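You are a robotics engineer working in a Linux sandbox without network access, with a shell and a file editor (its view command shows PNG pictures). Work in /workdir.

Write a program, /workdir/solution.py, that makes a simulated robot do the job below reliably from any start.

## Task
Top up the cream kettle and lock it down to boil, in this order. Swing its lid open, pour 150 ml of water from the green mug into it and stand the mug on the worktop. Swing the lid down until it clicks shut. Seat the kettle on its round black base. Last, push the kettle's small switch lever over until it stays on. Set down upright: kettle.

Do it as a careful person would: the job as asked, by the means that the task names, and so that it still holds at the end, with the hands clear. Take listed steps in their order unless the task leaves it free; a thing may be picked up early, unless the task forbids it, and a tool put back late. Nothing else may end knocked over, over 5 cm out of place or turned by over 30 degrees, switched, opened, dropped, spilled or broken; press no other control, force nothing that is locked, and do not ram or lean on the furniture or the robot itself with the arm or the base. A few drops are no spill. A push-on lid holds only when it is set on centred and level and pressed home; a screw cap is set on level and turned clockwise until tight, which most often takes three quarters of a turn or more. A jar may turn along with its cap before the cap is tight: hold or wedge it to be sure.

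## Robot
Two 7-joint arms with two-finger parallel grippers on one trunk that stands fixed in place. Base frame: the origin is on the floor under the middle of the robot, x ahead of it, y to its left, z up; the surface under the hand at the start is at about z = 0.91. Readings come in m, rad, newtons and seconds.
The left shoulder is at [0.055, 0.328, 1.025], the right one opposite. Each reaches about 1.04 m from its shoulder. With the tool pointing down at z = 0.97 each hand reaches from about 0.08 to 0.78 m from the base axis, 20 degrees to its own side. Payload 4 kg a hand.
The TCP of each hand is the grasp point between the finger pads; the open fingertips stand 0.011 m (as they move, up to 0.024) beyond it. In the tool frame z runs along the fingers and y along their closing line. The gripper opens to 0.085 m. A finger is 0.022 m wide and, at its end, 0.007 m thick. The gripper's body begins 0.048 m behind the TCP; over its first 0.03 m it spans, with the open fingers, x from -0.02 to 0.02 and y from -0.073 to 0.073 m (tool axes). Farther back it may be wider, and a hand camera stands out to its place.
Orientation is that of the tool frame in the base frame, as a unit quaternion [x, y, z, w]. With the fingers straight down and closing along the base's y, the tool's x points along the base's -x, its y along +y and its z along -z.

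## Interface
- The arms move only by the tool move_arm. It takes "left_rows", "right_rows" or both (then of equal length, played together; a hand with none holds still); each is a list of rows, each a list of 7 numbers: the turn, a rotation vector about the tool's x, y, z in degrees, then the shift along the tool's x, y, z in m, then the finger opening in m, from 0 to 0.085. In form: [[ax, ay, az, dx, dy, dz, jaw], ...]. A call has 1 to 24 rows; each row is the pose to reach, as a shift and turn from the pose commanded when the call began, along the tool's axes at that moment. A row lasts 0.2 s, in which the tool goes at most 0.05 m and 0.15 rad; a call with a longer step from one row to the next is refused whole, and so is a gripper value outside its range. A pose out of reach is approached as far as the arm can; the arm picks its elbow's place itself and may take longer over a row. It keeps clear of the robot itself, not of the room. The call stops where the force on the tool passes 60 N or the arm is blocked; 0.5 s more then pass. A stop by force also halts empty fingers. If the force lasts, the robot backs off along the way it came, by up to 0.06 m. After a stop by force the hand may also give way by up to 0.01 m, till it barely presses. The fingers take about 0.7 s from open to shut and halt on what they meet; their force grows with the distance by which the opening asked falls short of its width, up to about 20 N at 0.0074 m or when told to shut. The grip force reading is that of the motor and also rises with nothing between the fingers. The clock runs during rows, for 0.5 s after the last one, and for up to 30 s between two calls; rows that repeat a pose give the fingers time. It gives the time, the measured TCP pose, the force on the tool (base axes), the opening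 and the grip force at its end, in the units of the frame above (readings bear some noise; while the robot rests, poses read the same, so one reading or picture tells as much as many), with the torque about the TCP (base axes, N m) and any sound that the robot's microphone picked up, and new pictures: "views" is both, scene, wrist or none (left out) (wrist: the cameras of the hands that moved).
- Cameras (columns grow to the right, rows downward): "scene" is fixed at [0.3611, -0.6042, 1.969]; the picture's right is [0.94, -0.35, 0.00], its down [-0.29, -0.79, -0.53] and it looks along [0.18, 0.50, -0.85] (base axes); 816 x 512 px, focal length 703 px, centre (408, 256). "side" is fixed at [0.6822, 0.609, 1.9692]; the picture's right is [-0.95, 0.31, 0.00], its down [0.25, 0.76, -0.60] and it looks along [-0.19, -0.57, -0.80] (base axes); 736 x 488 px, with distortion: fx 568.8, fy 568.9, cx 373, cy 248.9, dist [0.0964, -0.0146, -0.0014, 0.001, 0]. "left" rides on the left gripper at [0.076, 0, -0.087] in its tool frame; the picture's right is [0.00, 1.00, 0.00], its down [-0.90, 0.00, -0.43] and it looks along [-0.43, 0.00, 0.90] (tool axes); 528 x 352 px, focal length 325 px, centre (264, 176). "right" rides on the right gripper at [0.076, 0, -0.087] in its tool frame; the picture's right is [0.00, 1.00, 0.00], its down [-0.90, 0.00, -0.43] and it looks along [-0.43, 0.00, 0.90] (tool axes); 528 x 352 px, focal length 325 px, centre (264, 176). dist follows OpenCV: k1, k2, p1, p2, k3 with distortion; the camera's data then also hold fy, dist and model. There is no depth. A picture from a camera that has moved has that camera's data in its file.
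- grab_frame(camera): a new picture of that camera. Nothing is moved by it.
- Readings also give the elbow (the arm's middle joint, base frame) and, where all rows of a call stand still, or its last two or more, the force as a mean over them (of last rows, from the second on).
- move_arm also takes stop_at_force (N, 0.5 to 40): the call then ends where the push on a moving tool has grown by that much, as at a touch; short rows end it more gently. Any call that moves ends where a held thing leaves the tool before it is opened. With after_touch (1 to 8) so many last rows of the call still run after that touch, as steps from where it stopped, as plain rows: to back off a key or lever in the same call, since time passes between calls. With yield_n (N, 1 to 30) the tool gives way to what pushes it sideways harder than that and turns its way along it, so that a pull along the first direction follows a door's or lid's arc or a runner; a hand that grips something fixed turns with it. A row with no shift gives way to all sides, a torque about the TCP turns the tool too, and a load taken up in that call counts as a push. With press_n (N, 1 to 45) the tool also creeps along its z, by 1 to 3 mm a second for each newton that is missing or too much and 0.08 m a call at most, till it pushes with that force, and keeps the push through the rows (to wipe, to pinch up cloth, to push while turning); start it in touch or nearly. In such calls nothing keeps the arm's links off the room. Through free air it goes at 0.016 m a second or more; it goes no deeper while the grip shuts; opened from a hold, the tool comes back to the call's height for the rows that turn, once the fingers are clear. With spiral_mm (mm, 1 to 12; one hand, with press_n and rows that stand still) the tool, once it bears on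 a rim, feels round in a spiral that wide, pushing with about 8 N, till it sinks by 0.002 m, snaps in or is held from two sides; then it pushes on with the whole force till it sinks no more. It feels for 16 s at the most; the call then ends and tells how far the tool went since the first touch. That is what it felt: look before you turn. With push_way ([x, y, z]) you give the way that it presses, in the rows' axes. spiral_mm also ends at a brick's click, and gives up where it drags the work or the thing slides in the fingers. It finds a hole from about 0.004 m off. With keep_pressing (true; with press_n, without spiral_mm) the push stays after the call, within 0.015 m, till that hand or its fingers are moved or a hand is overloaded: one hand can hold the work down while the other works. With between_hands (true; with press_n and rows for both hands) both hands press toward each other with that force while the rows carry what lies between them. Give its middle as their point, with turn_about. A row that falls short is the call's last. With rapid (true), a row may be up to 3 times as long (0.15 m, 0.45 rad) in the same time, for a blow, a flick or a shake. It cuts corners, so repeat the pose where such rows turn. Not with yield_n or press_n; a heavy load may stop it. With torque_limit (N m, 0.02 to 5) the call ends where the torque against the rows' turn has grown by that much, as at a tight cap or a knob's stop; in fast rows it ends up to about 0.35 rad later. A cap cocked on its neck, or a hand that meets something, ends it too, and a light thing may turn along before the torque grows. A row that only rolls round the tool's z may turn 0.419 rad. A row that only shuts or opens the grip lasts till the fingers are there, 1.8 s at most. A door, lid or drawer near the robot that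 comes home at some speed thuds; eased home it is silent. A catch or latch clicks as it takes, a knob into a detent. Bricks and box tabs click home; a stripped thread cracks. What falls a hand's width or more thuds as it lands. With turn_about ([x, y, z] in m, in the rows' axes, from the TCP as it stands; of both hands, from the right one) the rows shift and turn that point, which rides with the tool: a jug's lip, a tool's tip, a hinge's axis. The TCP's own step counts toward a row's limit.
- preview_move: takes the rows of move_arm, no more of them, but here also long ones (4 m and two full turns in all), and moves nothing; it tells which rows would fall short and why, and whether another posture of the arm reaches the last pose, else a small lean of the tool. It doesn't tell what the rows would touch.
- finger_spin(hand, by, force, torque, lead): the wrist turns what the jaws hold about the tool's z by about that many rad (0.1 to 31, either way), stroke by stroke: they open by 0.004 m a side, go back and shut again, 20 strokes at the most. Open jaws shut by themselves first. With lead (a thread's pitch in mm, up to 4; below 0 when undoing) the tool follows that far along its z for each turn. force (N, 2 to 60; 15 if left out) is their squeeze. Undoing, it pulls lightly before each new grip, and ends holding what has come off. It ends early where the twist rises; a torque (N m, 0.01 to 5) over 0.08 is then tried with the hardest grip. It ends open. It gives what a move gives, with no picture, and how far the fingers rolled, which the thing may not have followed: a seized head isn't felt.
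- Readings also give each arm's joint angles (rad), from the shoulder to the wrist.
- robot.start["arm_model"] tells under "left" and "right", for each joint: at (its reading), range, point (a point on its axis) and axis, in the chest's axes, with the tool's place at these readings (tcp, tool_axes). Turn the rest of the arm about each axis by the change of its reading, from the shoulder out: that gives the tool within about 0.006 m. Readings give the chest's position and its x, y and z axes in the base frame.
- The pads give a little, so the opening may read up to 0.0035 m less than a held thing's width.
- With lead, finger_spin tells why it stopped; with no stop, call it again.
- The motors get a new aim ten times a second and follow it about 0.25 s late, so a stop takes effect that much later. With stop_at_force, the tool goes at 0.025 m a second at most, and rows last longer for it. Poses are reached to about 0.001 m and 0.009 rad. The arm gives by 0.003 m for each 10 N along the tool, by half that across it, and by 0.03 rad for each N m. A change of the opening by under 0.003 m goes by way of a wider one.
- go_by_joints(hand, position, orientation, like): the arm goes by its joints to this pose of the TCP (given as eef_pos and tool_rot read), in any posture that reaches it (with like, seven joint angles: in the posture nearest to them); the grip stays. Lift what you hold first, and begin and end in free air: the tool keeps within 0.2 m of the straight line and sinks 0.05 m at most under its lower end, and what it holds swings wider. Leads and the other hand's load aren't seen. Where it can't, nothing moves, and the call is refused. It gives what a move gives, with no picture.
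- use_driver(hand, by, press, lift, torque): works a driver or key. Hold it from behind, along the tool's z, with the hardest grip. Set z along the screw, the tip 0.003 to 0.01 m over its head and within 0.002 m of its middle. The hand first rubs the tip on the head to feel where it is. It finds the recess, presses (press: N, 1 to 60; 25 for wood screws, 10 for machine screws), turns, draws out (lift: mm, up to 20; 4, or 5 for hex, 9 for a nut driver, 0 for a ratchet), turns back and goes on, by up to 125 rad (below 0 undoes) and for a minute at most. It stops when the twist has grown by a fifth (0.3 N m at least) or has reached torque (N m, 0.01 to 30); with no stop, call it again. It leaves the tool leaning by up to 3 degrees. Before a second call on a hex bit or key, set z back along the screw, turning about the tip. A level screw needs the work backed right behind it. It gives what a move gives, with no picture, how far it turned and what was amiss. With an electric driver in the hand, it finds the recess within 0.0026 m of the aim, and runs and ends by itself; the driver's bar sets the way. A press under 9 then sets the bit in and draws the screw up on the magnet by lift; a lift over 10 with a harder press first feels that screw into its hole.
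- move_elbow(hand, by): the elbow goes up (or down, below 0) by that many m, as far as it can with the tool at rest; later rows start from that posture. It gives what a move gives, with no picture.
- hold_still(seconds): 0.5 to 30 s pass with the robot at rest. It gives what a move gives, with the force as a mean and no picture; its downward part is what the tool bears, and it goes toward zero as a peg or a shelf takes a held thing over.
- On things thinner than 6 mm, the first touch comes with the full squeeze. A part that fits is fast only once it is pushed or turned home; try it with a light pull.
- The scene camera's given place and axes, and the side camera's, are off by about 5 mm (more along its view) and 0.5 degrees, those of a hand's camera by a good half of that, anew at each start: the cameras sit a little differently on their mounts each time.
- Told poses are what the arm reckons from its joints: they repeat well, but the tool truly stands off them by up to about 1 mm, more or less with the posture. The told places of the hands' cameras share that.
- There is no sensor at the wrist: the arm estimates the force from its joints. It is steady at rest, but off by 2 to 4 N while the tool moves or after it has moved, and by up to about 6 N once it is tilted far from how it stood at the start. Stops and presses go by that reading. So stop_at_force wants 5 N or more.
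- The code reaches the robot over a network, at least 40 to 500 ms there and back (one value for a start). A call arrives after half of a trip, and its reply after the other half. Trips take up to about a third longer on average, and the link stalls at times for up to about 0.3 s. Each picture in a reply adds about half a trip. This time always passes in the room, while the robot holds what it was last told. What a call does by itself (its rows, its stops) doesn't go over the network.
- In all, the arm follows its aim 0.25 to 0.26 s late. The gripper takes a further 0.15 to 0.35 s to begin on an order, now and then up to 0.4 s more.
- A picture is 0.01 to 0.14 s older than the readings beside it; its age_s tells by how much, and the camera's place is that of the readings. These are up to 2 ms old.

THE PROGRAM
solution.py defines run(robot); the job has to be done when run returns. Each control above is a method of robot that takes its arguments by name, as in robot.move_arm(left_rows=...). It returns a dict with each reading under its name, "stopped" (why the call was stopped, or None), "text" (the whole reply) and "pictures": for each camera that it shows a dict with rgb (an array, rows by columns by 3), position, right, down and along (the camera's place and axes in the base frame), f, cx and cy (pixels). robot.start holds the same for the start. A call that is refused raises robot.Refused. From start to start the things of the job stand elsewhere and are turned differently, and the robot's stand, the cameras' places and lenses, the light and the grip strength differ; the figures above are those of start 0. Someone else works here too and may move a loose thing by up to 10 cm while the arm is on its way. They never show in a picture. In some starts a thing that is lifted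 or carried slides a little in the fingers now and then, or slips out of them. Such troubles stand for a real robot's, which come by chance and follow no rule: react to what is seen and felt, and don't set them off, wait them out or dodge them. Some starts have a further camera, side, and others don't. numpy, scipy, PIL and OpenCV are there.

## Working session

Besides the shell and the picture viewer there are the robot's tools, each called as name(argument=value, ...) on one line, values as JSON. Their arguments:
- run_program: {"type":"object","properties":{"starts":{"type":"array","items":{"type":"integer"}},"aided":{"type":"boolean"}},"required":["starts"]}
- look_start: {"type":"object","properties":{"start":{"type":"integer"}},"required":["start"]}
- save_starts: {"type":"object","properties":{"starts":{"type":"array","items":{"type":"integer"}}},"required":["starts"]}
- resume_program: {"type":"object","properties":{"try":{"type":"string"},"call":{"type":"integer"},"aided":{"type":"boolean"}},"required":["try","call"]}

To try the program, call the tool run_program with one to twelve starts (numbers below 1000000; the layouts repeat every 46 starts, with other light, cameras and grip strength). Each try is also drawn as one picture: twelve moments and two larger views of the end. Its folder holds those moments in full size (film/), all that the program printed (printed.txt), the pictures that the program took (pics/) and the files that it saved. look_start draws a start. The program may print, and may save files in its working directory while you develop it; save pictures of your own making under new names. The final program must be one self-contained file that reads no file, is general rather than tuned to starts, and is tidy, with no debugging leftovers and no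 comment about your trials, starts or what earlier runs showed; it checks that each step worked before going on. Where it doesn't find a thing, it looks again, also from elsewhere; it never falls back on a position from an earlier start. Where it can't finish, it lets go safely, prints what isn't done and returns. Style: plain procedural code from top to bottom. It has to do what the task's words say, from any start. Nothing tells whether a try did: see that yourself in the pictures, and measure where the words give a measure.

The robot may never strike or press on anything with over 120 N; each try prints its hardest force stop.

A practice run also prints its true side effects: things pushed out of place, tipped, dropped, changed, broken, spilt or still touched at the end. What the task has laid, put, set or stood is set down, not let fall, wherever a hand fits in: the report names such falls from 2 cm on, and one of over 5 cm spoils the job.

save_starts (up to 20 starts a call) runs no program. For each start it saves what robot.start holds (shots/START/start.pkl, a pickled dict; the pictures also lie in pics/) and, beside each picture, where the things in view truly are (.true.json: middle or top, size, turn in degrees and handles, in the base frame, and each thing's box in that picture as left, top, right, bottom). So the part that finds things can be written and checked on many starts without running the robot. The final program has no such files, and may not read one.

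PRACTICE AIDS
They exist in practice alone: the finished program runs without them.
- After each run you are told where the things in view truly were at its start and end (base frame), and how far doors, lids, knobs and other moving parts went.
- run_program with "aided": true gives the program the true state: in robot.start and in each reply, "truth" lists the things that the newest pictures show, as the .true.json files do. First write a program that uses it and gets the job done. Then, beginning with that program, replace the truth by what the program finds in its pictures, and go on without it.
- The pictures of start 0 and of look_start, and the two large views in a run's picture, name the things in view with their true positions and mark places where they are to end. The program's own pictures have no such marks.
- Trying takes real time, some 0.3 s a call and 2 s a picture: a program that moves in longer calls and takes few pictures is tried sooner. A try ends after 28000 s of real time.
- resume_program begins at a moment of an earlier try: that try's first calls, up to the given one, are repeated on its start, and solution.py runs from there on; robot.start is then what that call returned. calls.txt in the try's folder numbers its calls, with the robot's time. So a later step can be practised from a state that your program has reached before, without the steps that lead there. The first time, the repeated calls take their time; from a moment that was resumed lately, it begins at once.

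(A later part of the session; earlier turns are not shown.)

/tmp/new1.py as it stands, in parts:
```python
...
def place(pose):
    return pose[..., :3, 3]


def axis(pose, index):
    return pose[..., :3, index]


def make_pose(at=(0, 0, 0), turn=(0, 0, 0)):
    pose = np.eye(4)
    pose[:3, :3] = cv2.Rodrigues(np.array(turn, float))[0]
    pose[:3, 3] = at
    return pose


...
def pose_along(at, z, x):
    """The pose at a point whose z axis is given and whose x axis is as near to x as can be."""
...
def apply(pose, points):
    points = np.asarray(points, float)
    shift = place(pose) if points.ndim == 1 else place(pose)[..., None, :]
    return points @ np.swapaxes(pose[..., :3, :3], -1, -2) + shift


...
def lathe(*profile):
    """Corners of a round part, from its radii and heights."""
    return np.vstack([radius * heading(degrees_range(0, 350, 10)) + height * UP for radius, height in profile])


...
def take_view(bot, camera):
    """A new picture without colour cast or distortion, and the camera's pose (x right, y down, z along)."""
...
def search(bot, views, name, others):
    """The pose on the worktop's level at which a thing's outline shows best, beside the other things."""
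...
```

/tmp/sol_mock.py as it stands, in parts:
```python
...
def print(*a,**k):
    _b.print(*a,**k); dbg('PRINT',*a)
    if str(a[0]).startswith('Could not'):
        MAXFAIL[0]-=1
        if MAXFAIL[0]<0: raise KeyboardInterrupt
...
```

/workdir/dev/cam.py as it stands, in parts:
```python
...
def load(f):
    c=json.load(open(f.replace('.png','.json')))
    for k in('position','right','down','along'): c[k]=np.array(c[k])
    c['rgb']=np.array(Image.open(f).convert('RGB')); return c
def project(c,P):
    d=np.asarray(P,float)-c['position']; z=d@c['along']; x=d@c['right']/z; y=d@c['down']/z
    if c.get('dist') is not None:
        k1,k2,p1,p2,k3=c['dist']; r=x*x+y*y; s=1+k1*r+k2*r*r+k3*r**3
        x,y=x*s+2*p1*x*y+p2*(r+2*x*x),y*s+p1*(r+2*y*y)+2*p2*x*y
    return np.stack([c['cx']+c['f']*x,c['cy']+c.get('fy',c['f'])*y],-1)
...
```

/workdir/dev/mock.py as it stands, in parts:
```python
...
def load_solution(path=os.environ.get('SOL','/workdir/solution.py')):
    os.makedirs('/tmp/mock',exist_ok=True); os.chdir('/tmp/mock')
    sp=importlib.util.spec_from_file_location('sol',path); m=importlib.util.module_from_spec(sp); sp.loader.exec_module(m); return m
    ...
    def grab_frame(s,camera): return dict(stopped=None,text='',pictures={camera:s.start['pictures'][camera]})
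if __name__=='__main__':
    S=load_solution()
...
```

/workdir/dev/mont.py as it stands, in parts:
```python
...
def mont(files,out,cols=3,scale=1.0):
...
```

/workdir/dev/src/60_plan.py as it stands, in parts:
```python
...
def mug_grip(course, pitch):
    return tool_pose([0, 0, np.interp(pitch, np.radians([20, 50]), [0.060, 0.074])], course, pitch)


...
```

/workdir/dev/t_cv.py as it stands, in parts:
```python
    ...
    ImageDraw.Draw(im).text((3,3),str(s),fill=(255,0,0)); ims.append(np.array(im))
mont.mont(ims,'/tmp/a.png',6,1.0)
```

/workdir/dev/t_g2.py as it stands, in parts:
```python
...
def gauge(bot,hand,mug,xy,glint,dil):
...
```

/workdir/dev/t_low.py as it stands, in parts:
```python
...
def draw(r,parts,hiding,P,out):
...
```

```bash
cd /workdir/dev; cat /tmp/new_a.txt /tmp/new_b.txt; pgrep -f t_job2; ls ../runs/053_start778609/pics/*.png | tail -14 | xargs -n1 basename | tr '\n' ' '; ls ../runs/053_start898981/pics/*.png | tail -14 | xargs -n1 basename | tr '\n' ' '
```

```text
124 ok 111 shift:r8.2 slide:r2.1 pour:r3.8 *kettle carry:l3.8 
216 ok 101 shift:r8.3 slide:r2.3 pour:r3.8 carry:l4.0 *kettle slide:r0.9 carry:l4.3 
308 ok 151 shift:r8.2 slide:r2.3 *kettle slide:r0.8 pour:r3.8 carry:l3.9 
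400 ok 94 shift:r8.3 slide:r2.4 pour:r3.8 *kettle shift:r3.5 carry:l2.9 
0 ok 46 shift:l8.1 slide:r1.2 pour:r3.8 carry:l2.7 
1 ok 85 shift:r8.2 slide:r2.9 pour:r3.1 slide:r1.0 carry:l3.5 
2 ok 93 slide:r3.3 slide:r1.3 pour:r3.2 slide:r1.1 carry:l2.3 
3 ok 14 shift:l7.2 pour:r3.3 shift:r2.8 slide:r0.9 carry:l2.6 
4 ok 88 shift:l8.6 slide:r3.9 slide:r1.3 pour:r3.2 slide:r1.5 carry:l2.4 
6 ok 30 shift:l7.7 slide:l3.2 slide:r2.6 pour:r3.6 carry:l3.1 
7 ok 10 shift:l7.0 pour:r3.3 slide:r0.9 carry:l2.4 
8 ok 31 shift:l8.0 slide:r3.1 slide:r2.3 pour:r3.6 carry:l2.9 
9 ok 64 shift:r8.2 slide:r1.2 pour:r3.1 slide:r1.0 carry:l3.5 
11 ok 31 slide:r3.6 slide:r2.0 pour:l3.4 shift:l3.4 slide:r0.7 carry:l3.1 
12 ok 50 pour:r3.3 shift:l8.4 slide:r1.1 carry:l8.1 
13 ok 19 shift:r7.4 pour:r3.4 slide:r1.6 carry:r2.8 
14 ok 78 shift:l8.3 slide:r1.2 pour:r3.1 slide:r1.0 carry:l3.7 
15 ok 78 slide:r3.7 slide:r2.3 pour:r3.7 shift:r3.2 slide:r1.0 carry:l2.9 
17 ok 65 shift:l8.2 slide:r2.9 pour:r3.2 slide:r1.0 carry:l2.0 
18 ok 94 slide:r2.8 pour:l3.7 shift:l5.8 slide:r1.3 carry:l5.5 
19 ok 104 shift:l8.2 slide:r3.8 slide:r1.9 pour:r3.2 shift:r3.0 slide:r0.9 carry:l2.8 
21 ok 19 slide:r2.6 pour:r4.3 carry:l2.5 
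23 ok 46 shift:l7.6 slide:r3.5 slide:r2.1 pour:r3.6 carry:l2.6 
24 ok 36 shift:l7.5 slide:r2.4 pour:r3.6 carry:l2.5 
25 ok 80 shift:r6.9 pour:r3.0 shift:l11.5 slide:r1.3 carry:l11.3 
27 ok 33 shift:r7.5 slide:r1.5 pour:r3.6 carry:l2.6 
28 ok 67 shift:r7.7 slide:r3.9 slide:r1.8 pour:r3.6 carry:l3.1 
29 ok 34 shift:l7.7 slide:r2.3 pour:r3.6 carry:l2.9 
30 ok 30 shift:r7.6 pour:r3.6 slide:r1.2 carry:r2.6 
31 ok 68 shift:l8.3 slide:r3.0 pour:r3.2 slide:r1.0 carry:l2.1 
32 ok 132 shift:r8.2 slide:r2.9 slide:r1.9 pour:r3.1 slide:r1.6 carry:l2.6 
33 ok 86 shift:l8.3 slide:r1.3 pour:r3.1 slide:r1.0 carry:l3.2 
34 ok 28 shift:r6.8 pour:r3.1 slide:r1.6 carry:l2.7 
35 ok 27 shift:r7.6 slide:r3.8 pour:r3.7 carry:l2.4 
36 ok 20 shift:l7.7 slide:r2.4 pour:r3.8 carry:l2.2 
37 ok 62 shift:l8.3 slide:r2.5 pour:r3.3 slide:r0.9 carry:l4.4 
38 ok 27 shift:l7.8 slide:r0.7 pour:r3.6 carry:l3.2 
39 ok 18 shift:l7.6 slide:r0.8 pour:r3.8 carry:l2.2 
40 ok 10 pour:r3.5 slide:r0.8 carry:l2.5 
41 ok 18 shift:r7.5 slide:r2.0 pour:r3.6 carry:l2.2 
42 ok 26 shift:l8.0 slide:r1.2 pour:r3.7 carry:l2.9 
44 ok 26 slide:r3.1 pour:r4.4 carry:l3.5 
45 ok 46 slide:r1.3 pour:r3.8 slide:r1.1 carry:l2.8 
101 ok 16 slide:r1.3 pour:l3.6 *kettle carry:l5.3 
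103 ok 20 shift:l7.4 slide:r2.4 pour:r3.6 *mug shift:r6.6 pour:r3.6 carry:l2.2 
105 ok 40 shift:l7.7 slide:r3.8 *kettle slide:r3.5 slide:r2.3 pour:r3.8 carry:l2.4 
107 ok 101 shift:l8.3 *mug shift:l8.3 slide:r0.9 pour:r3.2 slide:r0.9 carry:l2.8 
109 ok 65 shift:l8.3 slide:r2.9 pour:r3.2 slide:r0.9 *kettle slide:r1.2 carry:l3.2 
111 ok 20 slide:r2.7 pour:l4.4 carry:l2.5 
113 ok 24 shift:l7.4 slide:l3.2 *kettle slide:l3.1 slide:r2.2 pour:r3.6 carry:l2.2 
115 ok 26 shift:l7.7 slide:r2.2 *kettle slide:r2.1 pour:r3.8 carry:l2.3 
117 ok 114 slide:r5.6 slide:r2.0 *kettle slide:l4.7 slide:r2.2 pour:l3.9 slide:r1.1 carry:l4.0 
119 ok 26 shift:l7.7 slide:r3.0 *kettle pour:r3.0 slide:r0.9 carry:l2.8 
121 ok 41 shift:l7.7 slide:l3.2 *kettle slide:r6.7 slide:r1.8 pour:r3.6 carry:l2.8 
240_side.png 244_scene.png 245_right.png 246_left.png 247_side.png 249_scene.png 250_right.png 251_left.png 252_side.png 257_right.png 260_scene.png 261_right.png 262_left.png 263_side.png 270_side.png 275_scene.png 276_right.png 277_left.png 278_side.png 280_scene.png 281_right.png 282_left.png 283_side.png 288_right.png 292_scene.png 293_right.png 294_left.png 295_side.png 
```

View /workdir/runs/053_start778609/film.png

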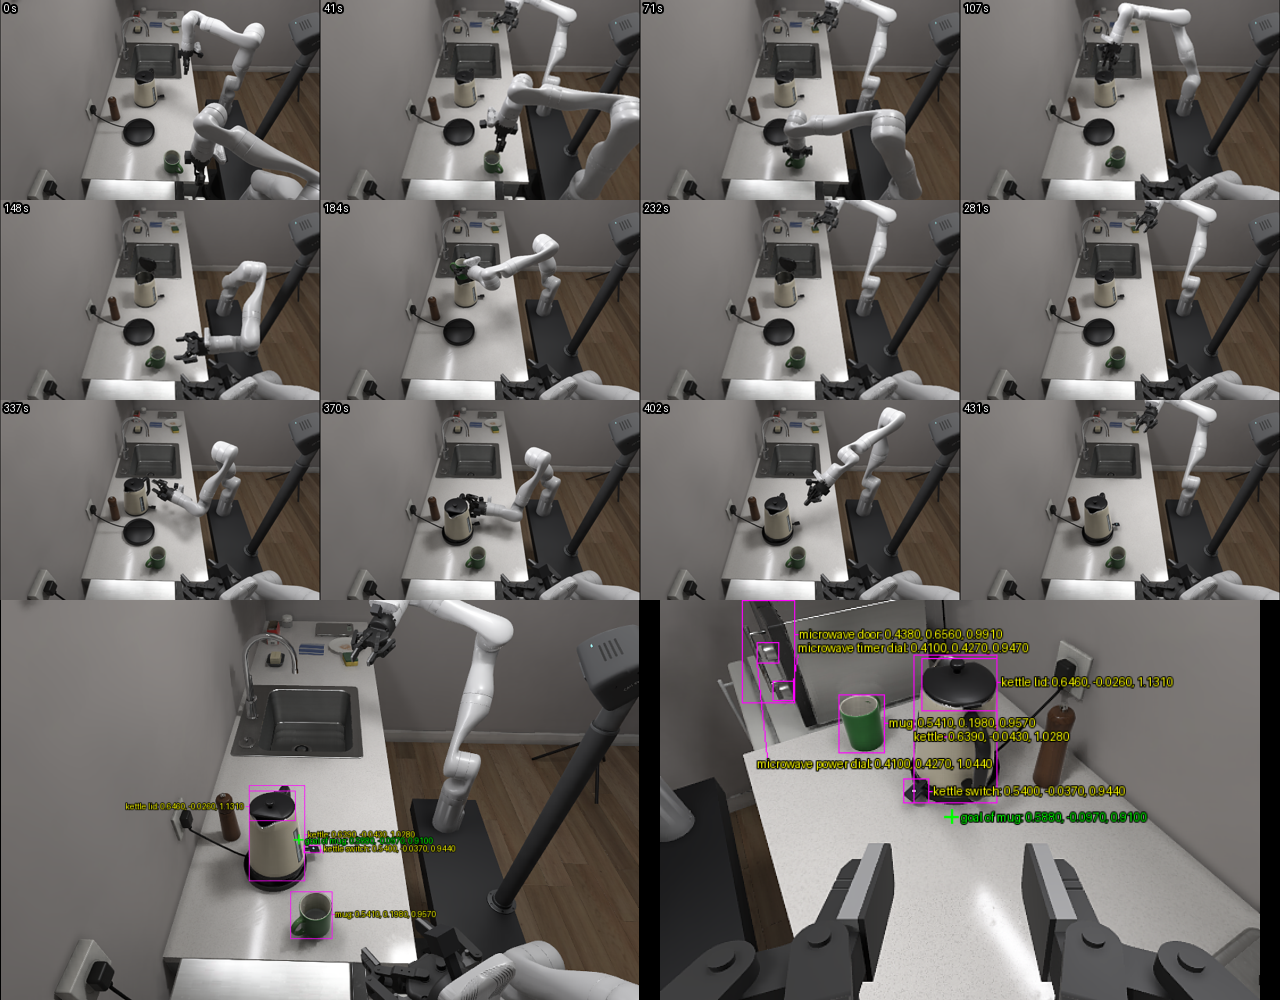

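```bash
cd /workdir; cmp solution.py /tmp/new1.py && cp solution.py dev/solution_v11.py && cp -r dev/src dev/src_v11; awk 'length>120' solution.py; python3 - <<'E'
import random, os, re
used={int(re.search(r'start(\d+)',d).group(1)) for d in os.listdir('runs') if 'start' in d}
random.seed(755)
out=[];lay={45, 42, 3, 4, 35, 15, 16, 25, 28, 13, 5, 26}
while len(out)<24:
    s=random.randrange(1000,1000000)
    if s in used or s%46 in lay: continue
    out.append(s);lay.add(s%46)
print(out[:12],[s%46 for s in out[:12]]); print(out[12:],[s%46 for s in out[12:]])
E
```

```text
[917184, 547613, 422357, 349546, 317393, 312441, 628316, 225456, 367052, 756376, 950407, 1191] [36, 29, 31, 38, 39, 9, 2, 10, 18, 44, 1, 41]
[755190, 785937, 460707, 318464, 601469, 718127, 162551, 210232, 887535, 37156, 632706, 17040] [8, 27, 17, 6, 19, 21, 33, 12, 11, 34, 22, 20]
```

run_program(starts=[917184,547613,422357,349546,317393,312441,628316,225456,367052,756376,950407,1191])

```text
start 917184: the program ran to its end; ended at 402 s after 232 calls; force stops 0; side effects: none; picture: runs/055_start917184/film.png
truly, at the start (base frame, m): kettle lid middle [0.516, -0.332, 1.109], turned to -0.0 degrees (shut 0.0, open 82.0); mug middle [0.324, 0.203, 0.957], turned -171.0 degrees; kettle middle [0.543, -0.324, 1.008], turned 18.0 degrees; left kitchen unit worktop top [0.588, -0.097, 0.91], turned -90.0 degrees; kettle base top [0.632, 0.152, 0.927], turned 125.0 degrees; kettle switch middle [0.595, -0.409, 0.932], turned to -0.0 degrees (shut 0.0, open 14.0); microwave power dial middle [0.41, 0.427, 1.044], turned to 180.0 degrees (shut 0.0, open 180.0); microwave timer dial middle [0.41, 0.427, 0.947], turned to 0.0 degrees (shut 0.0, open 300.0); microwave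 door middle [0.438, 0.656, 0.991], turned to 0.0 degrees (shut 0.0, open 100.0); kettle base middle [0.632, 0.152, 0.921], turned -55.0 degrees
truly, at the end (base frame, m): kettle lid middle [0.634, 0.15, 1.125], turned to -0.0 degrees (shut 0.0, open 82.0); mug middle [0.437, 0.134, 0.957], turned 40.0 degrees; kettle middle [0.648, 0.126, 1.024], turned -59.0 degrees; left kitchen unit worktop top [0.588, -0.097, 0.91], turned -90.0 degrees; kettle switch middle [0.579, 0.057, 0.939], turned to 14.0 degrees (shut 0.0, open 14.0); microwave power dial middle [0.41, 0.427, 1.044], turned to 180.0 degrees (shut 0.0, open 180.0); microwave timer dial middle [0.41, 0.427, 0.947], turned to 0.0 degrees (shut 0.0, open 300.0); microwave door middle [0.438, 0.656, 0.991], turned to 0.0 degrees (shut 0.0, open 100.0)
truly, parts that move: kettle lid turns from 0 (shut) to 82 (open) degrees: -0 at the start, -0 to 82 on the way, -0 at the end; kettle switch turns from 0 (shut) to 14 (open) degrees: -0 at the start, -0 to 14 on the way, 14 at the end; microwave power dial turns from 0 (shut) to 180 (open) degrees: 180 at the start, 180 to 180 on the way, 180 at the end; microwave timer dial turns from 0 (shut) to 300 (open) degrees: 0 at the start, 0 to 0 on the way, 0 at the end; microwave door turns from 0 (shut) to 100 (open) degrees: 0 at the start, 0 to 0 on the way, 0 at the end
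Done, with 150 ml poured.

start 547613: the program ran to its end; ended at 484 s after 235 calls; force stops 0; side effects: none; picture: runs/055_start547613/film.png
truly, at the start (base frame, m): kettle lid middle [0.597, -0.016, 1.109], turned to -0.0 degrees (shut 0.0, open 82.0); mug middle [0.322, 0.181, 0.957], turned -74.0 degrees; kettle middle [0.625, -0.022, 1.008], turned -10.0 degrees; kettle base top [0.69, 0.285, 0.927], turned 3.0 degrees; kettle switch middle [0.631, -0.121, 0.932], turned to -0.0 degrees (shut 0.0, open 14.0); microwave power dial middle [0.41, 0.527, 1.044], turned to 180.0 degrees (shut 0.0, open 180.0); microwave timer dial middle [0.41, 0.527, 0.947], turned to 0.0 degrees (shut 0.0, open 300.0); kettle base middle [0.69, 0.285, 0.921], turned -177.0 degrees; microwave door middle [0.438, 0.756, 0.991], turned to 0.0 degrees (shut 0.0, open 100.0)
truly, at the end (base frame, m): kettle lid middle [0.69, 0.285, 1.125], turned to -0.0 degrees (shut 0.0, open 82.0); mug middle [0.487, 0.192, 0.957], turned 49.0 degrees; kettle middle [0.712, 0.268, 1.024], turned -38.0 degrees; left kitchen unit worktop top [0.588, 0.003, 0.91], turned -90.0 degrees; kettle switch middle [0.671, 0.178, 0.938], turned to 14.0 degrees (shut 0.0, open 14.0); microwave power dial middle [0.41, 0.527, 1.044], turned to 180.0 degrees (shut 0.0, open 180.0); microwave timer dial middle [0.41, 0.527, 0.947], turned to 0.0 degrees (shut 0.0, open 300.0); tap spout middle [0.75, -0.67, 1.182], turned to 0.0 degrees (shut 0.0, open 60.0)
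truly, parts that move: kettle lid turns from 0 (shut) to 82 (open) degrees: -0 at the start, -0 to 82 on the way, -0 at the end; kettle switch turns from 0 (shut) to 14 (open) degrees: -0 at the start, -0 to 14 on the way, 14 at the end; microwave power dial turns from 0 (shut) to 180 (open) degrees: 180 at the start, 180 to 180 on the way, 180 at the end; microwave timer dial turns from 0 (shut) to 300 (open) degrees: 0 at the start, 0 to 0 on the way, 0 at the end; microwave door turns from 0 (shut) to 100 (open) degrees: 0 at the start, 0 to 0 on the way, 0 at the end; tap spout turns from 0 (shut) to 60 (open) degrees: 0 at the start, 0 to 0 on the way, 0 at the end
Done, with 148 ml poured.

start 422357: the program ran to its end; ended at 446 s after 256 calls; force stops 0; side effects: none; picture: runs/055_start422357/film.png
truly, at the start (base frame, m): kettle lid middle [0.596, -0.191, 1.109], turned to -0.0 degrees (shut 0.0, open 82.0); mug middle [0.57, 0.188, 0.957], turned -137.0 degrees; kettle middle [0.569, -0.182, 1.008], turned 161.0 degrees; left kitchen unit worktop top [0.738, -0.097, 0.91], turned -90.0 degrees; kettle base top [0.796, 0.12, 0.927], turned -1.0 degrees; kettle switch middle [0.578, -0.083, 0.932], turned to -0.0 degrees (shut 0.0, open 14.0); microwave power dial middle [0.56, 0.427, 1.044], turned to 180.0 degrees (shut 0.0, open 180.0); microwave timer dial middle [0.56, 0.427, 0.947], turned to 0.0 degrees (shut 0.0, open 300.0); microwave door middle [0.588, 0.656, 0.991], turned to 0.0 degrees (shut 0.0, open 100.0)
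truly, at the end (base frame, m): kettle lid middle [0.797, 0.12, 1.125], turned to -0.0 degrees (shut 0.0, open 82.0); mug middle [0.546, 0.193, 0.957], turned 42.0 degrees; kettle middle [0.801, 0.092, 1.024], turned -80.0 degrees; left kitchen unit worktop top [0.738, -0.097, 0.91], turned -90.0 degrees; kettle switch middle [0.712, 0.052, 0.938], turned to 14.0 degrees (shut 0.0, open 14.0); microwave power dial middle [0.56, 0.427, 1.044], turned to 180.0 degrees (shut 0.0, open 180.0); microwave timer dial middle [0.56, 0.427, 0.947], turned to 0.0 degrees (shut 0.0, open 300.0); microwave door middle [0.588, 0.656, 0.991], turned to 0.0 degrees (shut 0.0, open 100.0)
truly, parts that move: kettle lid turns from 0 (shut) to 82 (open) degrees: -0 at the start, -0 to 82 on the way, -0 at the end; kettle switch turns from 0 (shut) to 14 (open) degrees: -0 at the start, -0 to 14 on the way, 14 at the end; microwave power dial turns from 0 (shut) to 180 (open) degrees: 180 at the start, 180 to 180 on the way, 180 at the end; microwave timer dial turns from 0 (shut) to 300 (open) degrees: 0 at the start, 0 to 0 on the way, 0 at the end; microwave door turns from 0 (shut) to 100 (open) degrees: 0 at the start, 0 to 0 on the way, 0 at the end
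Done, with 148 ml poured.

start 349546: the program ran to its end; ended at 435 s after 232 calls; force stops 0; side effects: none; picture: runs/055_start349546/film.png
truly, at the start (base frame, m): kettle lid middle [0.588, -0.193, 1.109], turned to -0.0 degrees (shut 0.0, open 82.0); mug middle [0.486, 0.067, 0.957], turned 144.0 degrees; kettle middle [0.571, -0.215, 1.008], turned -127.0 degrees; left kitchen unit worktop top [0.638, 0.003, 0.91], turned -90.0 degrees; kettle base top [0.755, 0.17, 0.927], turned 107.0 degrees; kettle switch middle [0.479, -0.177, 0.932], turned to -0.0 degrees (shut 0.0, open 14.0); microwave power dial middle [0.46, 0.527, 1.044], turned to 180.0 degrees (shut 0.0, open 180.0); microwave timer dial middle [0.46, 0.527, 0.947], turned to 0.0 degrees (shut 0.0, open 300.0)
truly, at the end (base frame, m): kettle lid middle [0.757, 0.169, 1.125], turned to -0.0 degrees (shut 0.0, open 82.0); mug middle [0.541, 0.194, 0.957], turned 46.0 degrees; kettle middle [0.761, 0.141, 1.024], turned -81.0 degrees; left kitchen unit worktop top [0.638, 0.003, 0.91], turned -90.0 degrees; kettle switch middle [0.67, 0.103, 0.939], turned to 14.0 degrees (shut 0.0, open 14.0); microwave power dial middle [0.46, 0.527, 1.044], turned to 180.0 degrees (shut 0.0, open 180.0); microwave timer dial middle [0.46, 0.527, 0.947], turned to 0.0 degrees (shut 0.0, open 300.0)
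truly, parts that move: kettle lid turns from 0 (shut) to 82 (open) degrees: -0 at the start, -0 to 82 on the way, -0 at the end; kettle switch turns from 0 (shut) to 14 (open) degrees: -0 at the start, -0 to 14 on the way, 14 at the end; microwave power dial turns from 0 (shut) to 180 (open) degrees: 180 at the start, 180 to 180 on the way, 180 at the end; microwave timer dial turns from 0 (shut) to 300 (open) degrees: 0 at the start, 0 to 0 on the way, 0 at the end
Done, with 159 ml poured.

start 317393: the program ran to its end; ended at 372 s after 230 calls; force stops 0; side effects: none; picture: runs/055_start317393/film.png
truly, at the start (base frame, m): kettle lid middle [0.541, -0.306, 1.109], turned to -0.0 degrees (shut 0.0, open 82.0); mug middle [0.417, 0.103, 0.957], turned -32.0 degrees; kettle middle [0.516, -0.319, 1.008], turned -152.0 degrees; left kitchen unit worktop top [0.538, -0.097, 0.91], turned -90.0 degrees; kettle base top [0.631, 0.156, 0.927], turned 44.0 degrees; kettle switch middle [0.45, -0.245, 0.932], turned to -0.0 degrees (shut 0.0, open 14.0); microwave power dial middle [0.36, 0.427, 1.044], turned to 180.0 degrees (shut 0.0, open 180.0); kettle base middle [0.631, 0.156, 0.921], turned -136.0 degrees; microwave timer dial middle [0.36, 0.427, 0.947], turned to 0.0 degrees (shut 0.0, open 300.0); microwave plug middle [0.822, 0.45, 1.22], turned -90.0 degrees; kettle base cord middle [0.778, 0.006, 0.942]; kettle base plug middle [0.838, -0.02, 1.08], turned -90.0 degrees; microwave cord middle [0.788, 0.504, 0.949]
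truly, at the end (base frame, m): kettle lid middle [0.635, 0.154, 1.125], turned to -0.0 degrees (shut 0.0, open 82.0); mug middle [0.429, 0.138, 0.957], turned 45.0 degrees; kettle middle [0.648, 0.13, 1.024], turned -60.0 degrees; left kitchen unit worktop top [0.538, -0.097, 0.91], turned -90.0 degrees; kettle switch middle [0.577, 0.062, 0.939], turned to 14.0 degrees (shut 0.0, open 14.0); microwave power dial middle [0.36, 0.427, 1.044], turned to 180.0 degrees (shut 0.0, open 180.0); microwave timer dial middle [0.36, 0.427, 0.947], turned to 0.0 degrees (shut 0.0, open 300.0); microwave door middle [0.388, 0.656, 0.991], turned to 0.0 degrees (shut 0.0, open 100.0); microwave plug middle [0.822, 0.45, 1.22], turned -90.0 degrees
truly, parts that move: kettle lid turns from 0 (shut) to 82 (open) degrees: -0 at the start, -0 to 82 on the way, -0 at the end; kettle switch turns from 0 (shut) to 14 (open) degrees: -0 at the start, -0 to 14 on the way, 14 at the end; microwave power dial turns from 0 (shut) to 180 (open) degrees: 180 at the start, 180 to 180 on the way, 180 at the end; microwave timer dial turns from 0 (shut) to 300 (open) degrees: 0 at the start, 0 to 0 on the way, 0 at the end; microwave door turns from 0 (shut) to 100 (open) degrees: 0 at the start, 0 to 0 on the way, 0 at the end
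Done, with 164 ml poured.

start 312441: the program ran to its end; ended at 540 s after 291 calls; force stops 0; side effects: none; picture: runs/055_start312441/film.png
truly, at the start (base frame, m): kettle lid middle [0.562, -0.312, 1.109], turned to -0.0 degrees (shut 0.0, open 82.0); mug middle [0.475, 0.178, 0.957], turned 13.0 degrees; kettle middle [0.534, -0.312, 1.008], turned -178.0 degrees; left kitchen unit worktop top [0.588, -0.047, 0.91], turned -90.0 degrees; kettle base top [0.776, 0.188, 0.927], turned 51.0 degrees; kettle switch middle [0.507, -0.216, 0.932], turned to -0.0 degrees (shut 0.0, open 14.0); microwave power dial middle [0.41, 0.477, 1.044], turned to 180.0 degrees (shut 0.0, open 180.0); microwave timer dial middle [0.41, 0.477, 0.947], turned to 0.0 degrees (shut 0.0, open 300.0); microwave door middle [0.438, 0.706, 0.991], turned to 0.0 degrees (shut 0.0, open 100.0)
truly, at the end (base frame, m): kettle lid middle [0.779, 0.187, 1.125], turned to -0.0 degrees (shut 0.0, open 82.0); mug middle [0.542, 0.191, 0.957], turned 45.0 degrees; kettle middle [0.784, 0.16, 1.024], turned -80.0 degrees; left kitchen unit worktop top [0.588, -0.047, 0.91], turned -90.0 degrees; kettle switch middle [0.694, 0.12, 0.939], turned to 14.0 degrees (shut 0.0, open 14.0); microwave power dial middle [0.41, 0.477, 1.044], turned to 180.0 degrees (shut 0.0, open 180.0); microwave timer dial middle [0.41, 0.477, 0.947], turned to 0.0 degrees (shut 0.0, open 300.0); microwave door middle [0.438, 0.706, 0.991], turned to 0.0 degrees (shut 0.0, open 100.0)
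truly, parts that move: kettle lid turns from 0 (shut) to 82 (open) degrees: -0 at the start, -0 to 82 on the way, -0 at the end; kettle switch turns from 0 (shut) to 14 (open) degrees: -0 at the start, -0 to 14 on the way, 14 at the end; microwave power dial turns from 0 (shut) to 180 (open) degrees: 180 at the start, 180 to 180 on the way, 180 at the end; microwave timer dial turns from 0 (shut) to 300 (open) degrees: 0 at the start, 0 to 0 on the way, 0 at the end; microwave door turns from 0 (shut) to 100 (open) degrees: 0 at the start, 0 to 0 on the way, 0 at the end
Done, with 150 ml poured.

start 628316: the program ran to its end; ended at 493 s after 252 calls; force stops 0; side effects: none; picture: runs/055_start628316/film.png
truly, at the start (base frame, m): kettle lid middle [0.77, -0.38, 1.109], turned to -0.0 degrees (shut 0.0, open 82.0); mug middle [0.524, 0.213, 0.957], turned 46.0 degrees; kettle middle [0.786, -0.356, 1.008], turned 58.0 degrees; left kitchen unit worktop top [0.638, -0.097, 0.91], turned -90.0 degrees; kettle base top [0.772, 0.141, 0.927], turned -132.0 degrees; kettle switch middle [0.88, -0.387, 0.932], turned to -0.0 degrees (shut 0.0, open 14.0); microwave power dial middle [0.46, 0.427, 1.044], turned to 180.0 degrees (shut 0.0, open 180.0); microwave timer dial middle [0.46, 0.427, 0.947], turned to 0.0 degrees (shut 0.0, open 300.0); microwave door middle [0.488, 0.656, 0.991], turned to 0.0 degrees (shut 0.0, open 100.0)
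truly, at the end (base frame, m): kettle lid middle [0.758, 0.125, 1.131], turned to -0.0 degrees (shut 0.0, open 82.0); mug middle [0.526, 0.211, 0.957], turned 45.0 degrees; kettle middle [0.77, 0.104, 1.029], turned -81.0 degrees; left kitchen unit worktop top [0.638, -0.097, 0.91], turned -90.0 degrees; kettle switch middle [0.686, 0.073, 0.935], turned to 14.0 degrees (shut 0.0, open 14.0); microwave power dial middle [0.46, 0.427, 1.044], turned to 180.0 degrees (shut 0.0, open 180.0); microwave timer dial middle [0.46, 0.427, 0.947], turned to 0.0 degrees (shut 0.0, open 300.0); microwave door middle [0.488, 0.656, 0.991], turned to 0.0 degrees (shut 0.0, open 100.0)
truly, parts that move: kettle lid turns from 0 (shut) to 82 (open) degrees: -0 at the start, -0 to 82 on the way, -0 at the end; kettle switch turns from 0 (shut) to 14 (open) degrees: -0 at the start, -0 to 14 on the way, 14 at the end; microwave power dial turns from 0 (shut) to 180 (open) degrees: 180 at the start, 180 to 180 on the way, 180 at the end; microwave timer dial turns from 0 (shut) to 300 (open) degrees: 0 at the start, 0 to 0 on the way, 0 at the end; microwave door turns from 0 (shut) to 100 (open) degrees: 0 at the start, 0 to 0 on the way, 0 at the end
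Done, with 146 ml poured.

start 225456: the program ran to its end; ended at 415 s after 229 calls; force stops 0; side effects: none; picture: runs/055_start225456/film.png
truly, at the start (base frame, m): kettle lid middle [0.61, -0.1, 1.109], turned to -0.0 degrees (shut 0.0, open 82.0); mug middle [0.438, 0.195, 0.957], turned 55.0 degrees; kettle middle [0.619, -0.073, 1.008], turned 74.0 degrees; left kitchen unit worktop top [0.638, 0.003, 0.91], turned -90.0 degrees; kettle base top [0.695, 0.26, 0.927], turned -43.0 degrees; kettle switch middle [0.718, -0.077, 0.932], turned to -0.0 degrees (shut 0.0, open 14.0); microwave power dial middle [0.46, 0.527, 1.044], turned to 180.0 degrees (shut 0.0, open 180.0); microwave timer dial middle [0.46, 0.527, 0.947], turned to 0.0 degrees (shut 0.0, open 300.0); kettle base middle [0.695, 0.26, 0.921], turned 137.0 degrees
truly, at the end (base frame, m): kettle lid middle [0.7, 0.255, 1.125], turned to -0.0 degrees (shut 0.0, open 82.0); mug middle [0.439, 0.196, 0.957], turned 60.0 degrees; kettle middle [0.713, 0.231, 1.024], turned -61.0 degrees; left kitchen unit worktop top [0.638, 0.003, 0.91], turned -90.0 degrees; kettle switch middle [0.641, 0.164, 0.939], turned to 14.0 degrees (shut 0.0, open 14.0); microwave power dial middle [0.46, 0.527, 1.044], turned to 180.0 degrees (shut 0.0, open 180.0); microwave timer dial middle [0.46, 0.527, 0.947], turned to 0.0 degrees (shut 0.0, open 300.0)
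truly, parts that move: kettle lid turns from 0 (shut) to 82 (open) degrees: -0 at the start, -0 to 82 on the way, -0 at the end; kettle switch turns from 0 (shut) to 14 (open) degrees: -0 at the start, -0 to 14 on the way, 14 at the end; microwave power dial turns from 0 (shut) to 180 (open) degrees: 180 at the start, 180 to 180 on the way, 180 at the end; microwave timer dial turns from 0 (shut) to 300 (open) degrees: 0 at the start, 0 to 0 on the way, 0 at the end; microwave door turns from 0 (shut) to 100 (open) degrees: 0 at the start, 0 to 0 on the way, 0 at the end
Done, with 151 ml poured.

start 367052: the program ran to its end; ended at 568 s after 263 calls; force stops 0; side effects: none; picture: runs/055_start367052/film.png
truly, at the start (base frame, m): kettle lid middle [0.804, -0.245, 1.109], turned to -0.0 degrees (shut 0.0, open 82.0); mug middle [0.539, 0.032, 0.957], turned 79.0 degrees; kettle middle [0.776, -0.24, 1.008], turned 171.0 degrees; left kitchen unit worktop top [0.588, -0.047, 0.91], turned -90.0 degrees; kettle base top [0.808, 0.084, 0.927], turned 2.0 degrees; kettle switch middle [0.768, -0.141, 0.932], turned to -0.0 degrees (shut 0.0, open 14.0); microwave power dial middle [0.41, 0.477, 1.044], turned to 180.0 degrees (shut 0.0, open 180.0); microwave timer dial middle [0.41, 0.477, 0.947], turned to 0.0 degrees (shut 0.0, open 300.0); microwave door middle [0.438, 0.706, 0.991], turned to 0.0 degrees (shut 0.0, open 100.0)
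truly, at the end (base frame, m): kettle lid middle [0.794, 0.091, 1.131], turned to -0.0 degrees (shut 0.0, open 82.0); mug middle [0.653, 0.249, 0.957], turned 78.0 degrees; kettle middle [0.788, 0.058, 1.032], turned -115.0 degrees; left kitchen unit worktop top [0.588, -0.047, 0.91], turned -90.0 degrees; kettle switch middle [0.697, 0.07, 0.94], turned to 14.0 degrees (shut 0.0, open 14.0); microwave power dial middle [0.41, 0.477, 1.044], turned to 180.0 degrees (shut 0.0, open 180.0); microwave timer dial middle [0.41, 0.477, 0.947], turned to 0.0 degrees (shut 0.0, open 300.0); microwave door middle [0.438, 0.706, 0.991], turned to 0.0 degrees (shut 0.0, open 100.0)
truly, parts that move: kettle lid turns from 0 (shut) to 82 (open) degrees: -0 at the start, -0 to 82 on the way, -0 at the end; kettle switch turns from 0 (shut) to 14 (open) degrees: -0 at the start, -0 to 14 on the way, 14 at the end; microwave power dial turns from 0 (shut) to 180 (open) degrees: 180 at the start, 180 to 180 on the way, 180 at the end; microwave timer dial turns from 0 (shut) to 300 (open) degrees: 0 at the start, 0 to 0 on the way, 0 at the end; microwave door turns from 0 (shut) to 100 (open) degrees: 0 at the start, 0 to 0 on the way, 0 at the end
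Done, with 148 ml poured.

start 756376: the program ran to its end; ended at 349 s after 202 calls; force stops 0; side effects: none; picture: runs/055_start756376/film.png
truly, at the start (base frame, m): kettle lid middle [0.819, -0.249, 1.109], turned to -0.0 degrees (shut 0.0, open 82.0); mug middle [0.458, -0.02, 0.957], turned 37.0 degrees; kettle middle [0.816, -0.277, 1.008], turned -96.0 degrees; left kitchen unit worktop top [0.588, -0.097, 0.91], turned -90.0 degrees; kettle base top [0.758, 0.194, 0.927], turned -98.0 degrees; kettle switch middle [0.717, -0.291, 0.932], turned to -0.0 degrees (shut 0.0, open 14.0); microwave power dial middle [0.41, 0.427, 1.044], turned to 180.0 degrees (shut 0.0, open 180.0); microwave timer dial middle [0.41, 0.427, 0.947], turned to 0.0 degrees (shut 0.0, open 300.0); microwave door middle [0.438, 0.656, 0.991], turned to 0.0 degrees (shut 0.0, open 100.0)
truly, at the end (base frame, m): kettle lid middle [0.775, 0.19, 1.128], turned to -0.0 degrees (shut 0.0, open 82.0); mug middle [0.459, -0.02, 0.957], turned 38.0 degrees; kettle middle [0.76, 0.163, 1.029], turned -111.0 degrees; left kitchen unit worktop top [0.588, -0.097, 0.91], turned -90.0 degrees; kettle switch middle [0.658, 0.174, 0.948], turned to 14.0 degrees (shut 0.0, open 14.0); microwave power dial middle [0.41, 0.427, 1.044], turned to 180.0 degrees (shut 0.0, open 180.0); microwave timer dial middle [0.41, 0.427, 0.947], turned to 0.0 degrees (shut 0.0, open 300.0); microwave door middle [0.438, 0.656, 0.991], turned to 0.0 degrees (shut 0.0, open 100.0)
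truly, parts that move: kettle lid turns from 0 (shut) to 82 (open) degrees: -0 at the start, -0 to 82 on the way, -0 at the end; kettle switch turns from 0 (shut) to 14 (open) degrees: -0 at the start, -0 to 14 on the way, 14 at the end; microwave power dial turns from 0 (shut) to 180 (open) degrees: 180 at the start, 180 to 180 on the way, 180 at the end; microwave timer dial turns from 0 (shut) to 300 (open) degrees: 0 at the start, 0 to 0 on the way, 0 at the end; microwave door turns from 0 (shut) to 100 (open) degrees: 0 at the start, 0 to 0 on the way, 0 at the end; tap spout turns from 0 (shut) to 60 (open) degrees: 0 at the start, 0 to 0 on the way, 0 at the end
Done, with 148 ml poured.

start 950407: the program ran to its end; ended at 442 s after 253 calls; force stops 0; side effects: none; picture: runs/055_start950407/film.png
truly, at the start (base frame, m): kettle lid middle [0.801, -0.296, 1.109], turned to -0.0 degrees (shut 0.0, open 82.0); mug middle [0.474, 0.078, 0.957], turned 60.0 degrees; kettle middle [0.773, -0.299, 1.008], turned -172.0 degrees; left kitchen unit worktop top [0.588, -0.047, 0.91], turned -90.0 degrees; kettle base top [0.78, 0.168, 0.927], turned 114.0 degrees; kettle switch middle [0.736, -0.207, 0.932], turned to -0.0 degrees (shut 0.0, open 14.0); microwave power dial middle [0.41, 0.477, 1.044], turned to 180.0 degrees (shut 0.0, open 180.0); microwave timer dial middle [0.41, 0.477, 0.947], turned to 0.0 degrees (shut 0.0, open 300.0); microwave door middle [0.438, 0.706, 0.991], turned to 0.0 degrees (shut 0.0, open 100.0)
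truly, at the end (base frame, m): kettle lid middle [0.783, 0.163, 1.125], turned to -0.0 degrees (shut 0.0, open 82.0); mug middle [0.546, 0.191, 0.957], turned 45.0 degrees; kettle middle [0.787, 0.136, 1.024], turned -81.0 degrees; left kitchen unit worktop top [0.588, -0.047, 0.91], turned -90.0 degrees; kettle switch middle [0.696, 0.097, 0.939], turned to 14.0 degrees (shut 0.0, open 14.0); microwave power dial middle [0.41, 0.477, 1.044], turned to 180.0 degrees (shut 0.0, open 180.0); microwave timer dial middle [0.41, 0.477, 0.947], turned to 0.0 degrees (shut 0.0, open 300.0); microwave door middle [0.438, 0.706, 0.991], turned to 0.0 degrees (shut 0.0, open 100.0)
truly, parts that move: kettle lid turns from 0 (shut) to 82 (open) degrees: -0 at the start, -0 to 82 on the way, -0 at the end; kettle switch turns from 0 (shut) to 14 (open) degrees: -0 at the start, -0 to 14 on the way, 14 at the end; microwave power dial turns from 0 (shut) to 180 (open) degrees: 180 at the start, 180 to 180 on the way, 180 at the end; microwave timer dial turns from 0 (shut) to 300 (open) degrees: 0 at the start, 0 to 0 on the way, 0 at the end; microwave door turns from 0 (shut) to 100 (open) degrees: 0 at the start, 0 to 0 on the way, 0 at the end; tap spout turns from 0 (shut) to 60 (open) degrees: 0 at the start, 0 to 0 on the way, 0 at the end
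Done, with 150 ml poured.

start 1191: the program ran to its end; ended at 416 s after 232 calls; force stops 0; side effects: none; picture: runs/055_start1191/film.png
truly, at the start (base frame, m): kettle lid middle [0.672, -0.299, 1.109], turned to -0.0 degrees (shut 0.0, open 82.0); mug middle [0.397, 0.007, 0.957], turned 154.0 degrees; kettle middle [0.696, -0.314, 1.008], turned -30.0 degrees; left kitchen unit worktop top [0.588, -0.047, 0.91], turned -90.0 degrees; kettle switch middle [0.668, -0.409, 0.932], turned to -0.0 degrees (shut 0.0, open 14.0); microwave power dial middle [0.41, 0.477, 1.044], turned to 180.0 degrees (shut 0.0, open 180.0); microwave timer dial middle [0.41, 0.477, 0.947], turned to 0.0 degrees (shut 0.0, open 300.0); microwave door middle [0.438, 0.706, 0.991], turned to 0.0 degrees (shut 0.0, open 100.0); kettle base middle [0.715, 0.165, 0.921], turned -162.0 degrees
truly, at the end (base frame, m): kettle lid middle [0.715, 0.161, 1.125], turned to -0.0 degrees (shut 0.0, open 82.0); mug middle [0.492, 0.193, 0.957], turned 39.0 degrees; kettle middle [0.719, 0.134, 1.024], turned -81.0 degrees; left kitchen unit worktop top [0.588, -0.047, 0.91], turned -90.0 degrees; kettle switch middle [0.628, 0.095, 0.938], turned to 14.0 degrees (shut 0.0, open 14.0); microwave power dial middle [0.41, 0.477, 1.044], turned to 180.0 degrees (shut 0.0, open 180.0); microwave timer dial middle [0.41, 0.477, 0.947], turned to 0.0 degrees (shut 0.0, open 300.0); microwave door middle [0.438, 0.706, 0.991], turned to 0.0 degrees (shut 0.0, open 100.0)
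truly, parts that move: kettle lid turns from 0 (shut) to 82 (open) degrees: -0 at the start, -0 to 82 on the way, -0 at the end; kettle switch turns from 0 (shut) to 14 (open) degrees: -0 at the start, -0 to 14 on the way, 14 at the end; microwave power dial turns from 0 (shut) to 180 (open) degrees: 180 at the start, 180 to 180 on the way, 180 at the end; microwave timer dial turns from 0 (shut) to 300 (open) degrees: 0 at the start, 0 to 0 on the way, 0 at the end; microwave door turns from 0 (shut) to 100 (open) degrees: 0 at the start, 0 to 0 on the way, 0 at the end; tap spout turns from 0 (shut) to 60 (open) degrees: 0 at the start, 0 to 0 on the way, 0 at the end
Done, with 155 ml poured.
```

```bash
cd /workdir/dev; cat t_g2.py; echo; cat gl.sh; cat > t_g3.py <<'E'
# re-gauge the lone hand pictures of clean runs
import sys,glob,re; sys.path.insert(0,'/workdir/dev')
from mock import *
import cam,cv2,mont
S=load_solution()
def lone(run):
    F=sorted(glob.glob(f'/workdir/runs/{run}/pics/*.png')); N={int(os.path.basename(f)[:3]):f for f in F if not os.path.basename(f).startswith('000')}
    sc=[n for n,f in N.items() if 'scene' in f]
    return [f for n,f in N.items() if not any(0<=n-s<=(3 if any('side' in g for g in F) else 2) for s in sc)],N,sc
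def regauge(run,draw=None):
    F,N,sc=lone(run); bot=S.SimpleNamespace(casts={}); out=[]
    def feed(f):
        c=cam.load(f); h=f.split('_')[-1][:-4]; bot.robot=S.SimpleNamespace(grab_frame=lambda camera:dict(pictures={camera:c})); return c,h
    for n in (sc[0]+1,sc[0]+2): S.take_view(bot,feed(N[n])[1])
    for f in F[:-1]:
        c,h=feed(f); y=c['right']; a=c['along']; d=c['down']; x=-0.4306*a-0.9025*d; z=0.9025*a-0.4306*d
        tool=S.pose_along(c['position']-0.076*x+0.087*z,z,x); pitch=np.arcsin(-z[2])
        if abs(pitch-S.POUR_PITCH)>0.15: continue
        mug=S.make_pose(S.place(tool)-S.place(S.mug_grip(0,pitch)))
        try: m,w=S.gauge(bot,h,mug)
        except S.Setback: out.append('--'); continue
        rel=np.linalg.inv(tool)@m
        out.append(f"{os.path.basename(f)[:5]}:{w:.0f}"+(f" {(1000*S.apply(rel,0.095*S.UP)).round(1)} {np.degrees(S.axis(m,2)[:2]).round(1)}\n" if draw is not None else ''))
        if draw is not None:
            v=S.take_view(bot,h); ring=S.lathe((S.MUG_BORE,0))+S.apply(m,S.UP*(S.MUG_FLOOR_Z+w/1e6/np.pi/S.MUG_BORE**2)); rim=S.apply(m,S.lathe(S.MUG_RIM))
            im=c['rgb'].copy()
            for P,col in((ring,(255,0,0)),(rim,(0,0,255))):
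                for u in S.project(v,P): cv2.circle(im,(int(round(u[0])),int(round(u[1]))),1,col,-1)
            im=im[20:330,114:414].copy(); cv2.putText(im,f'{os.path.basename(f)[:3]} {w:.0f}',(3,14),0,0.5,(255,255,0)); draw.append(im)
    print(run,*out,flush=True)
if __name__=='__main__':
    D=[] if len(sys.argv)<5 else None
    for r in sys.argv[1:]: regauge(os.path.basename(r),D)
    if D: mont.mont(D,'/tmp/a.png',5,1.0)
E
python3 t_g3.py ../runs/055_* ../runs/053_*; python3 t_g3.py 055_start317393 055_start349546 055_start917184
```

```text
from t_g import *
def gauge(bot,hand,mug,xy,glint,dil):
    views,doubt=[S.changed(S.take_view(bot,hand),doubt=np.zeros(6))],S.LOOSE_DOUBT[:5]+[0]
    rim,water=[("rim",S.lathe(S.MUG_RIM))],[("water",S.lathe((S.MUG_BORE,0)))]
    fits=[S.fit(views,[S.raised(mug,-sunk)],[rim],[doubt],(),(0.012,0.008,0.004,0.002,0.001)) for sunk in (0,0.012)]
    (mug,),_,((good,_),)=max(fits,key=lambda r:r[2][0,0])
    if glint:
        rgb=views[0].rgb; blue=rgb[...,2].copy()
        m=blue>glint*cv2.morphologyEx(blue,cv2.MORPH_OPEN,np.ones((7,7)))
        rgb[S.ndimage.binary_dilation(m,iterations=dil)]=np.nan
    levels=[S.make_pose(S.apply(mug,S.UP*l)) for l in np.arange(S.MUG_FLOOR_Z,0.085,0.002)]
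    surface=max(levels,key=lambda p:S.evidence(views,S.moved(p,water),(),0.0012))
    (surface,),_,_=S.fit(views,[surface],[water],[[xy,xy,0.01,0,0,0]],(),(0.003,0.002,0.001))
    return 1e6*np.pi*S.MUG_BORE**2*(S.place(np.linalg.inv(mug)@surface)[2]-S.MUG_FLOOR_Z)
D=[[x for x in gauges(r)] for r in sys.argv[1:]]
for xy,glint,dil in [(0.01,0,0),(0.0003,0,0),(0.01,1.1,3),(0.0003,1.1,3),(0.0001,1.1,3),(0.01,1.06,3),(0.0003,1.06,3)]:
    print(xy,glint,' | '.join(' '.join(f'{gauge(b,h,m,xy,glint,dil):.0f}' for g,b,h,m in d) for d in D))

055_start1191 127_r:200 131_r:200 138_r:199 149_r:45 152_r:46
055_start225456 119_r:201 123_r:200 131_r:200 142_r:49 147_r:51
055_start312441 158_r:200 161_r:200 169_r:200 179_r:51 184_r:51
055_start317393 124_r:201 128_r:200 135_r:200 146_r:40 150_r:40
055_start349546 127_r:201 131_r:200 138_r:200 149_r:42 152_r:40
055_start367052 096_l:201 100_l:201 109_l:201 120_l:53 125_l:54
055_start422357 123_r:201 127_r:200 134_r:200 145_r:53 148_r:51
055_start547613 128_r:201 132_r:201 139_r:201 150_r:52 153_r:53
055_start628316 117_r:201 121_r:201 129_r:200 140_r:54 144_r:52
055_start756376 089_r:202 093_r:201 100_r:200 111_r:53 115_r:53
055_start917184 127_r:200 131_r:199 138_r:200 149_r:50 152_r:49
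055_start950407 123_r:200 127_r:201 134_r:200 145_r:51 149_r:50
053_start121071 092_r:200 096_r:200 105_r:201 116_r:53 121_r:52
053_start178966 147_r:200 150_r:200 157_r:201 167_r:54 171_r:54
053_start412754 124_r:200 128_r:200 135_r:200 146_r:48 149_r:49
053_start518685 125_r:201 129_r:200 136_r:202 147_r:62 157_r:51 160_r:42
053_start542356 128_r:201 132_r:200 139_r:200 150_r:59 153_r:57
053_start544231 064_l:201 068_l:201 076_l:199 087_l:50 091_l:52
053_start632147 114_r:200 118_r:200 125_r:199 136_r:54 139_r:52
053_start714960 156_r:200 160_r:201 167_r:201 177_r:55 181_r:54
053_start778609 100_r:200 104_r:201 113_r:200 124_r:51 129_r:52
053_start796310 151_r:200 154_r:200 162_r:199 172_r:50 177_r:50
053_start898981 101_r:202 105_r:200 114_r:199 125_r:50 130_r:50
053_start900843 098_r:201 101_r:200 110_r:200 121_r:50 126_r:51
055_start317393 124_r:201 [ 31.2   1.1 -10.9] [-0.5 -0.2]
 128_r:200 [-9.5  0.8  3.2] [-0.9 -1.6]
 135_r:200 [-9.7  0.9  3.1] [-0.2  0.3]
 146_r:40 [-9.7  0.9  3. ] [-0.4 -0. ]
 150_r:40 [-9.6  0.9  3.3] [ 0.2 -0.7]

055_start349546 127_r:201 [ 28.8   2.1 -12.1] [-0.3 -0.4]
 131_r:200 [ 6.5  2.  -6.5] [-0.6 -0.2]
 138_r:200 [ 6.5  1.9 -6.7] [0.1 0.2]
 149_r:42 [ 6.4  1.8 -6.7] [-0.3 -0.5]
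 152_r:40 [ 5.1  2.1 -6.5] [-0.4 -1.2]

055_start917184 127_r:200 [25.3  2.4 -8.5] [-0.2 -0.7]
 131_r:199 [25.5  2.4 -8.5] [ 0.  -0.6]
 138_r:200 [25.5  2.3 -8.6] [-0.2 -0.1]
 149_r:50 [25.5  2.3 -8.6] [-0.5 -0.4]
 152_r:49 [25.3  2.3 -8.4] [-0. -1.]
cat: gl.sh: No such file or directory
```

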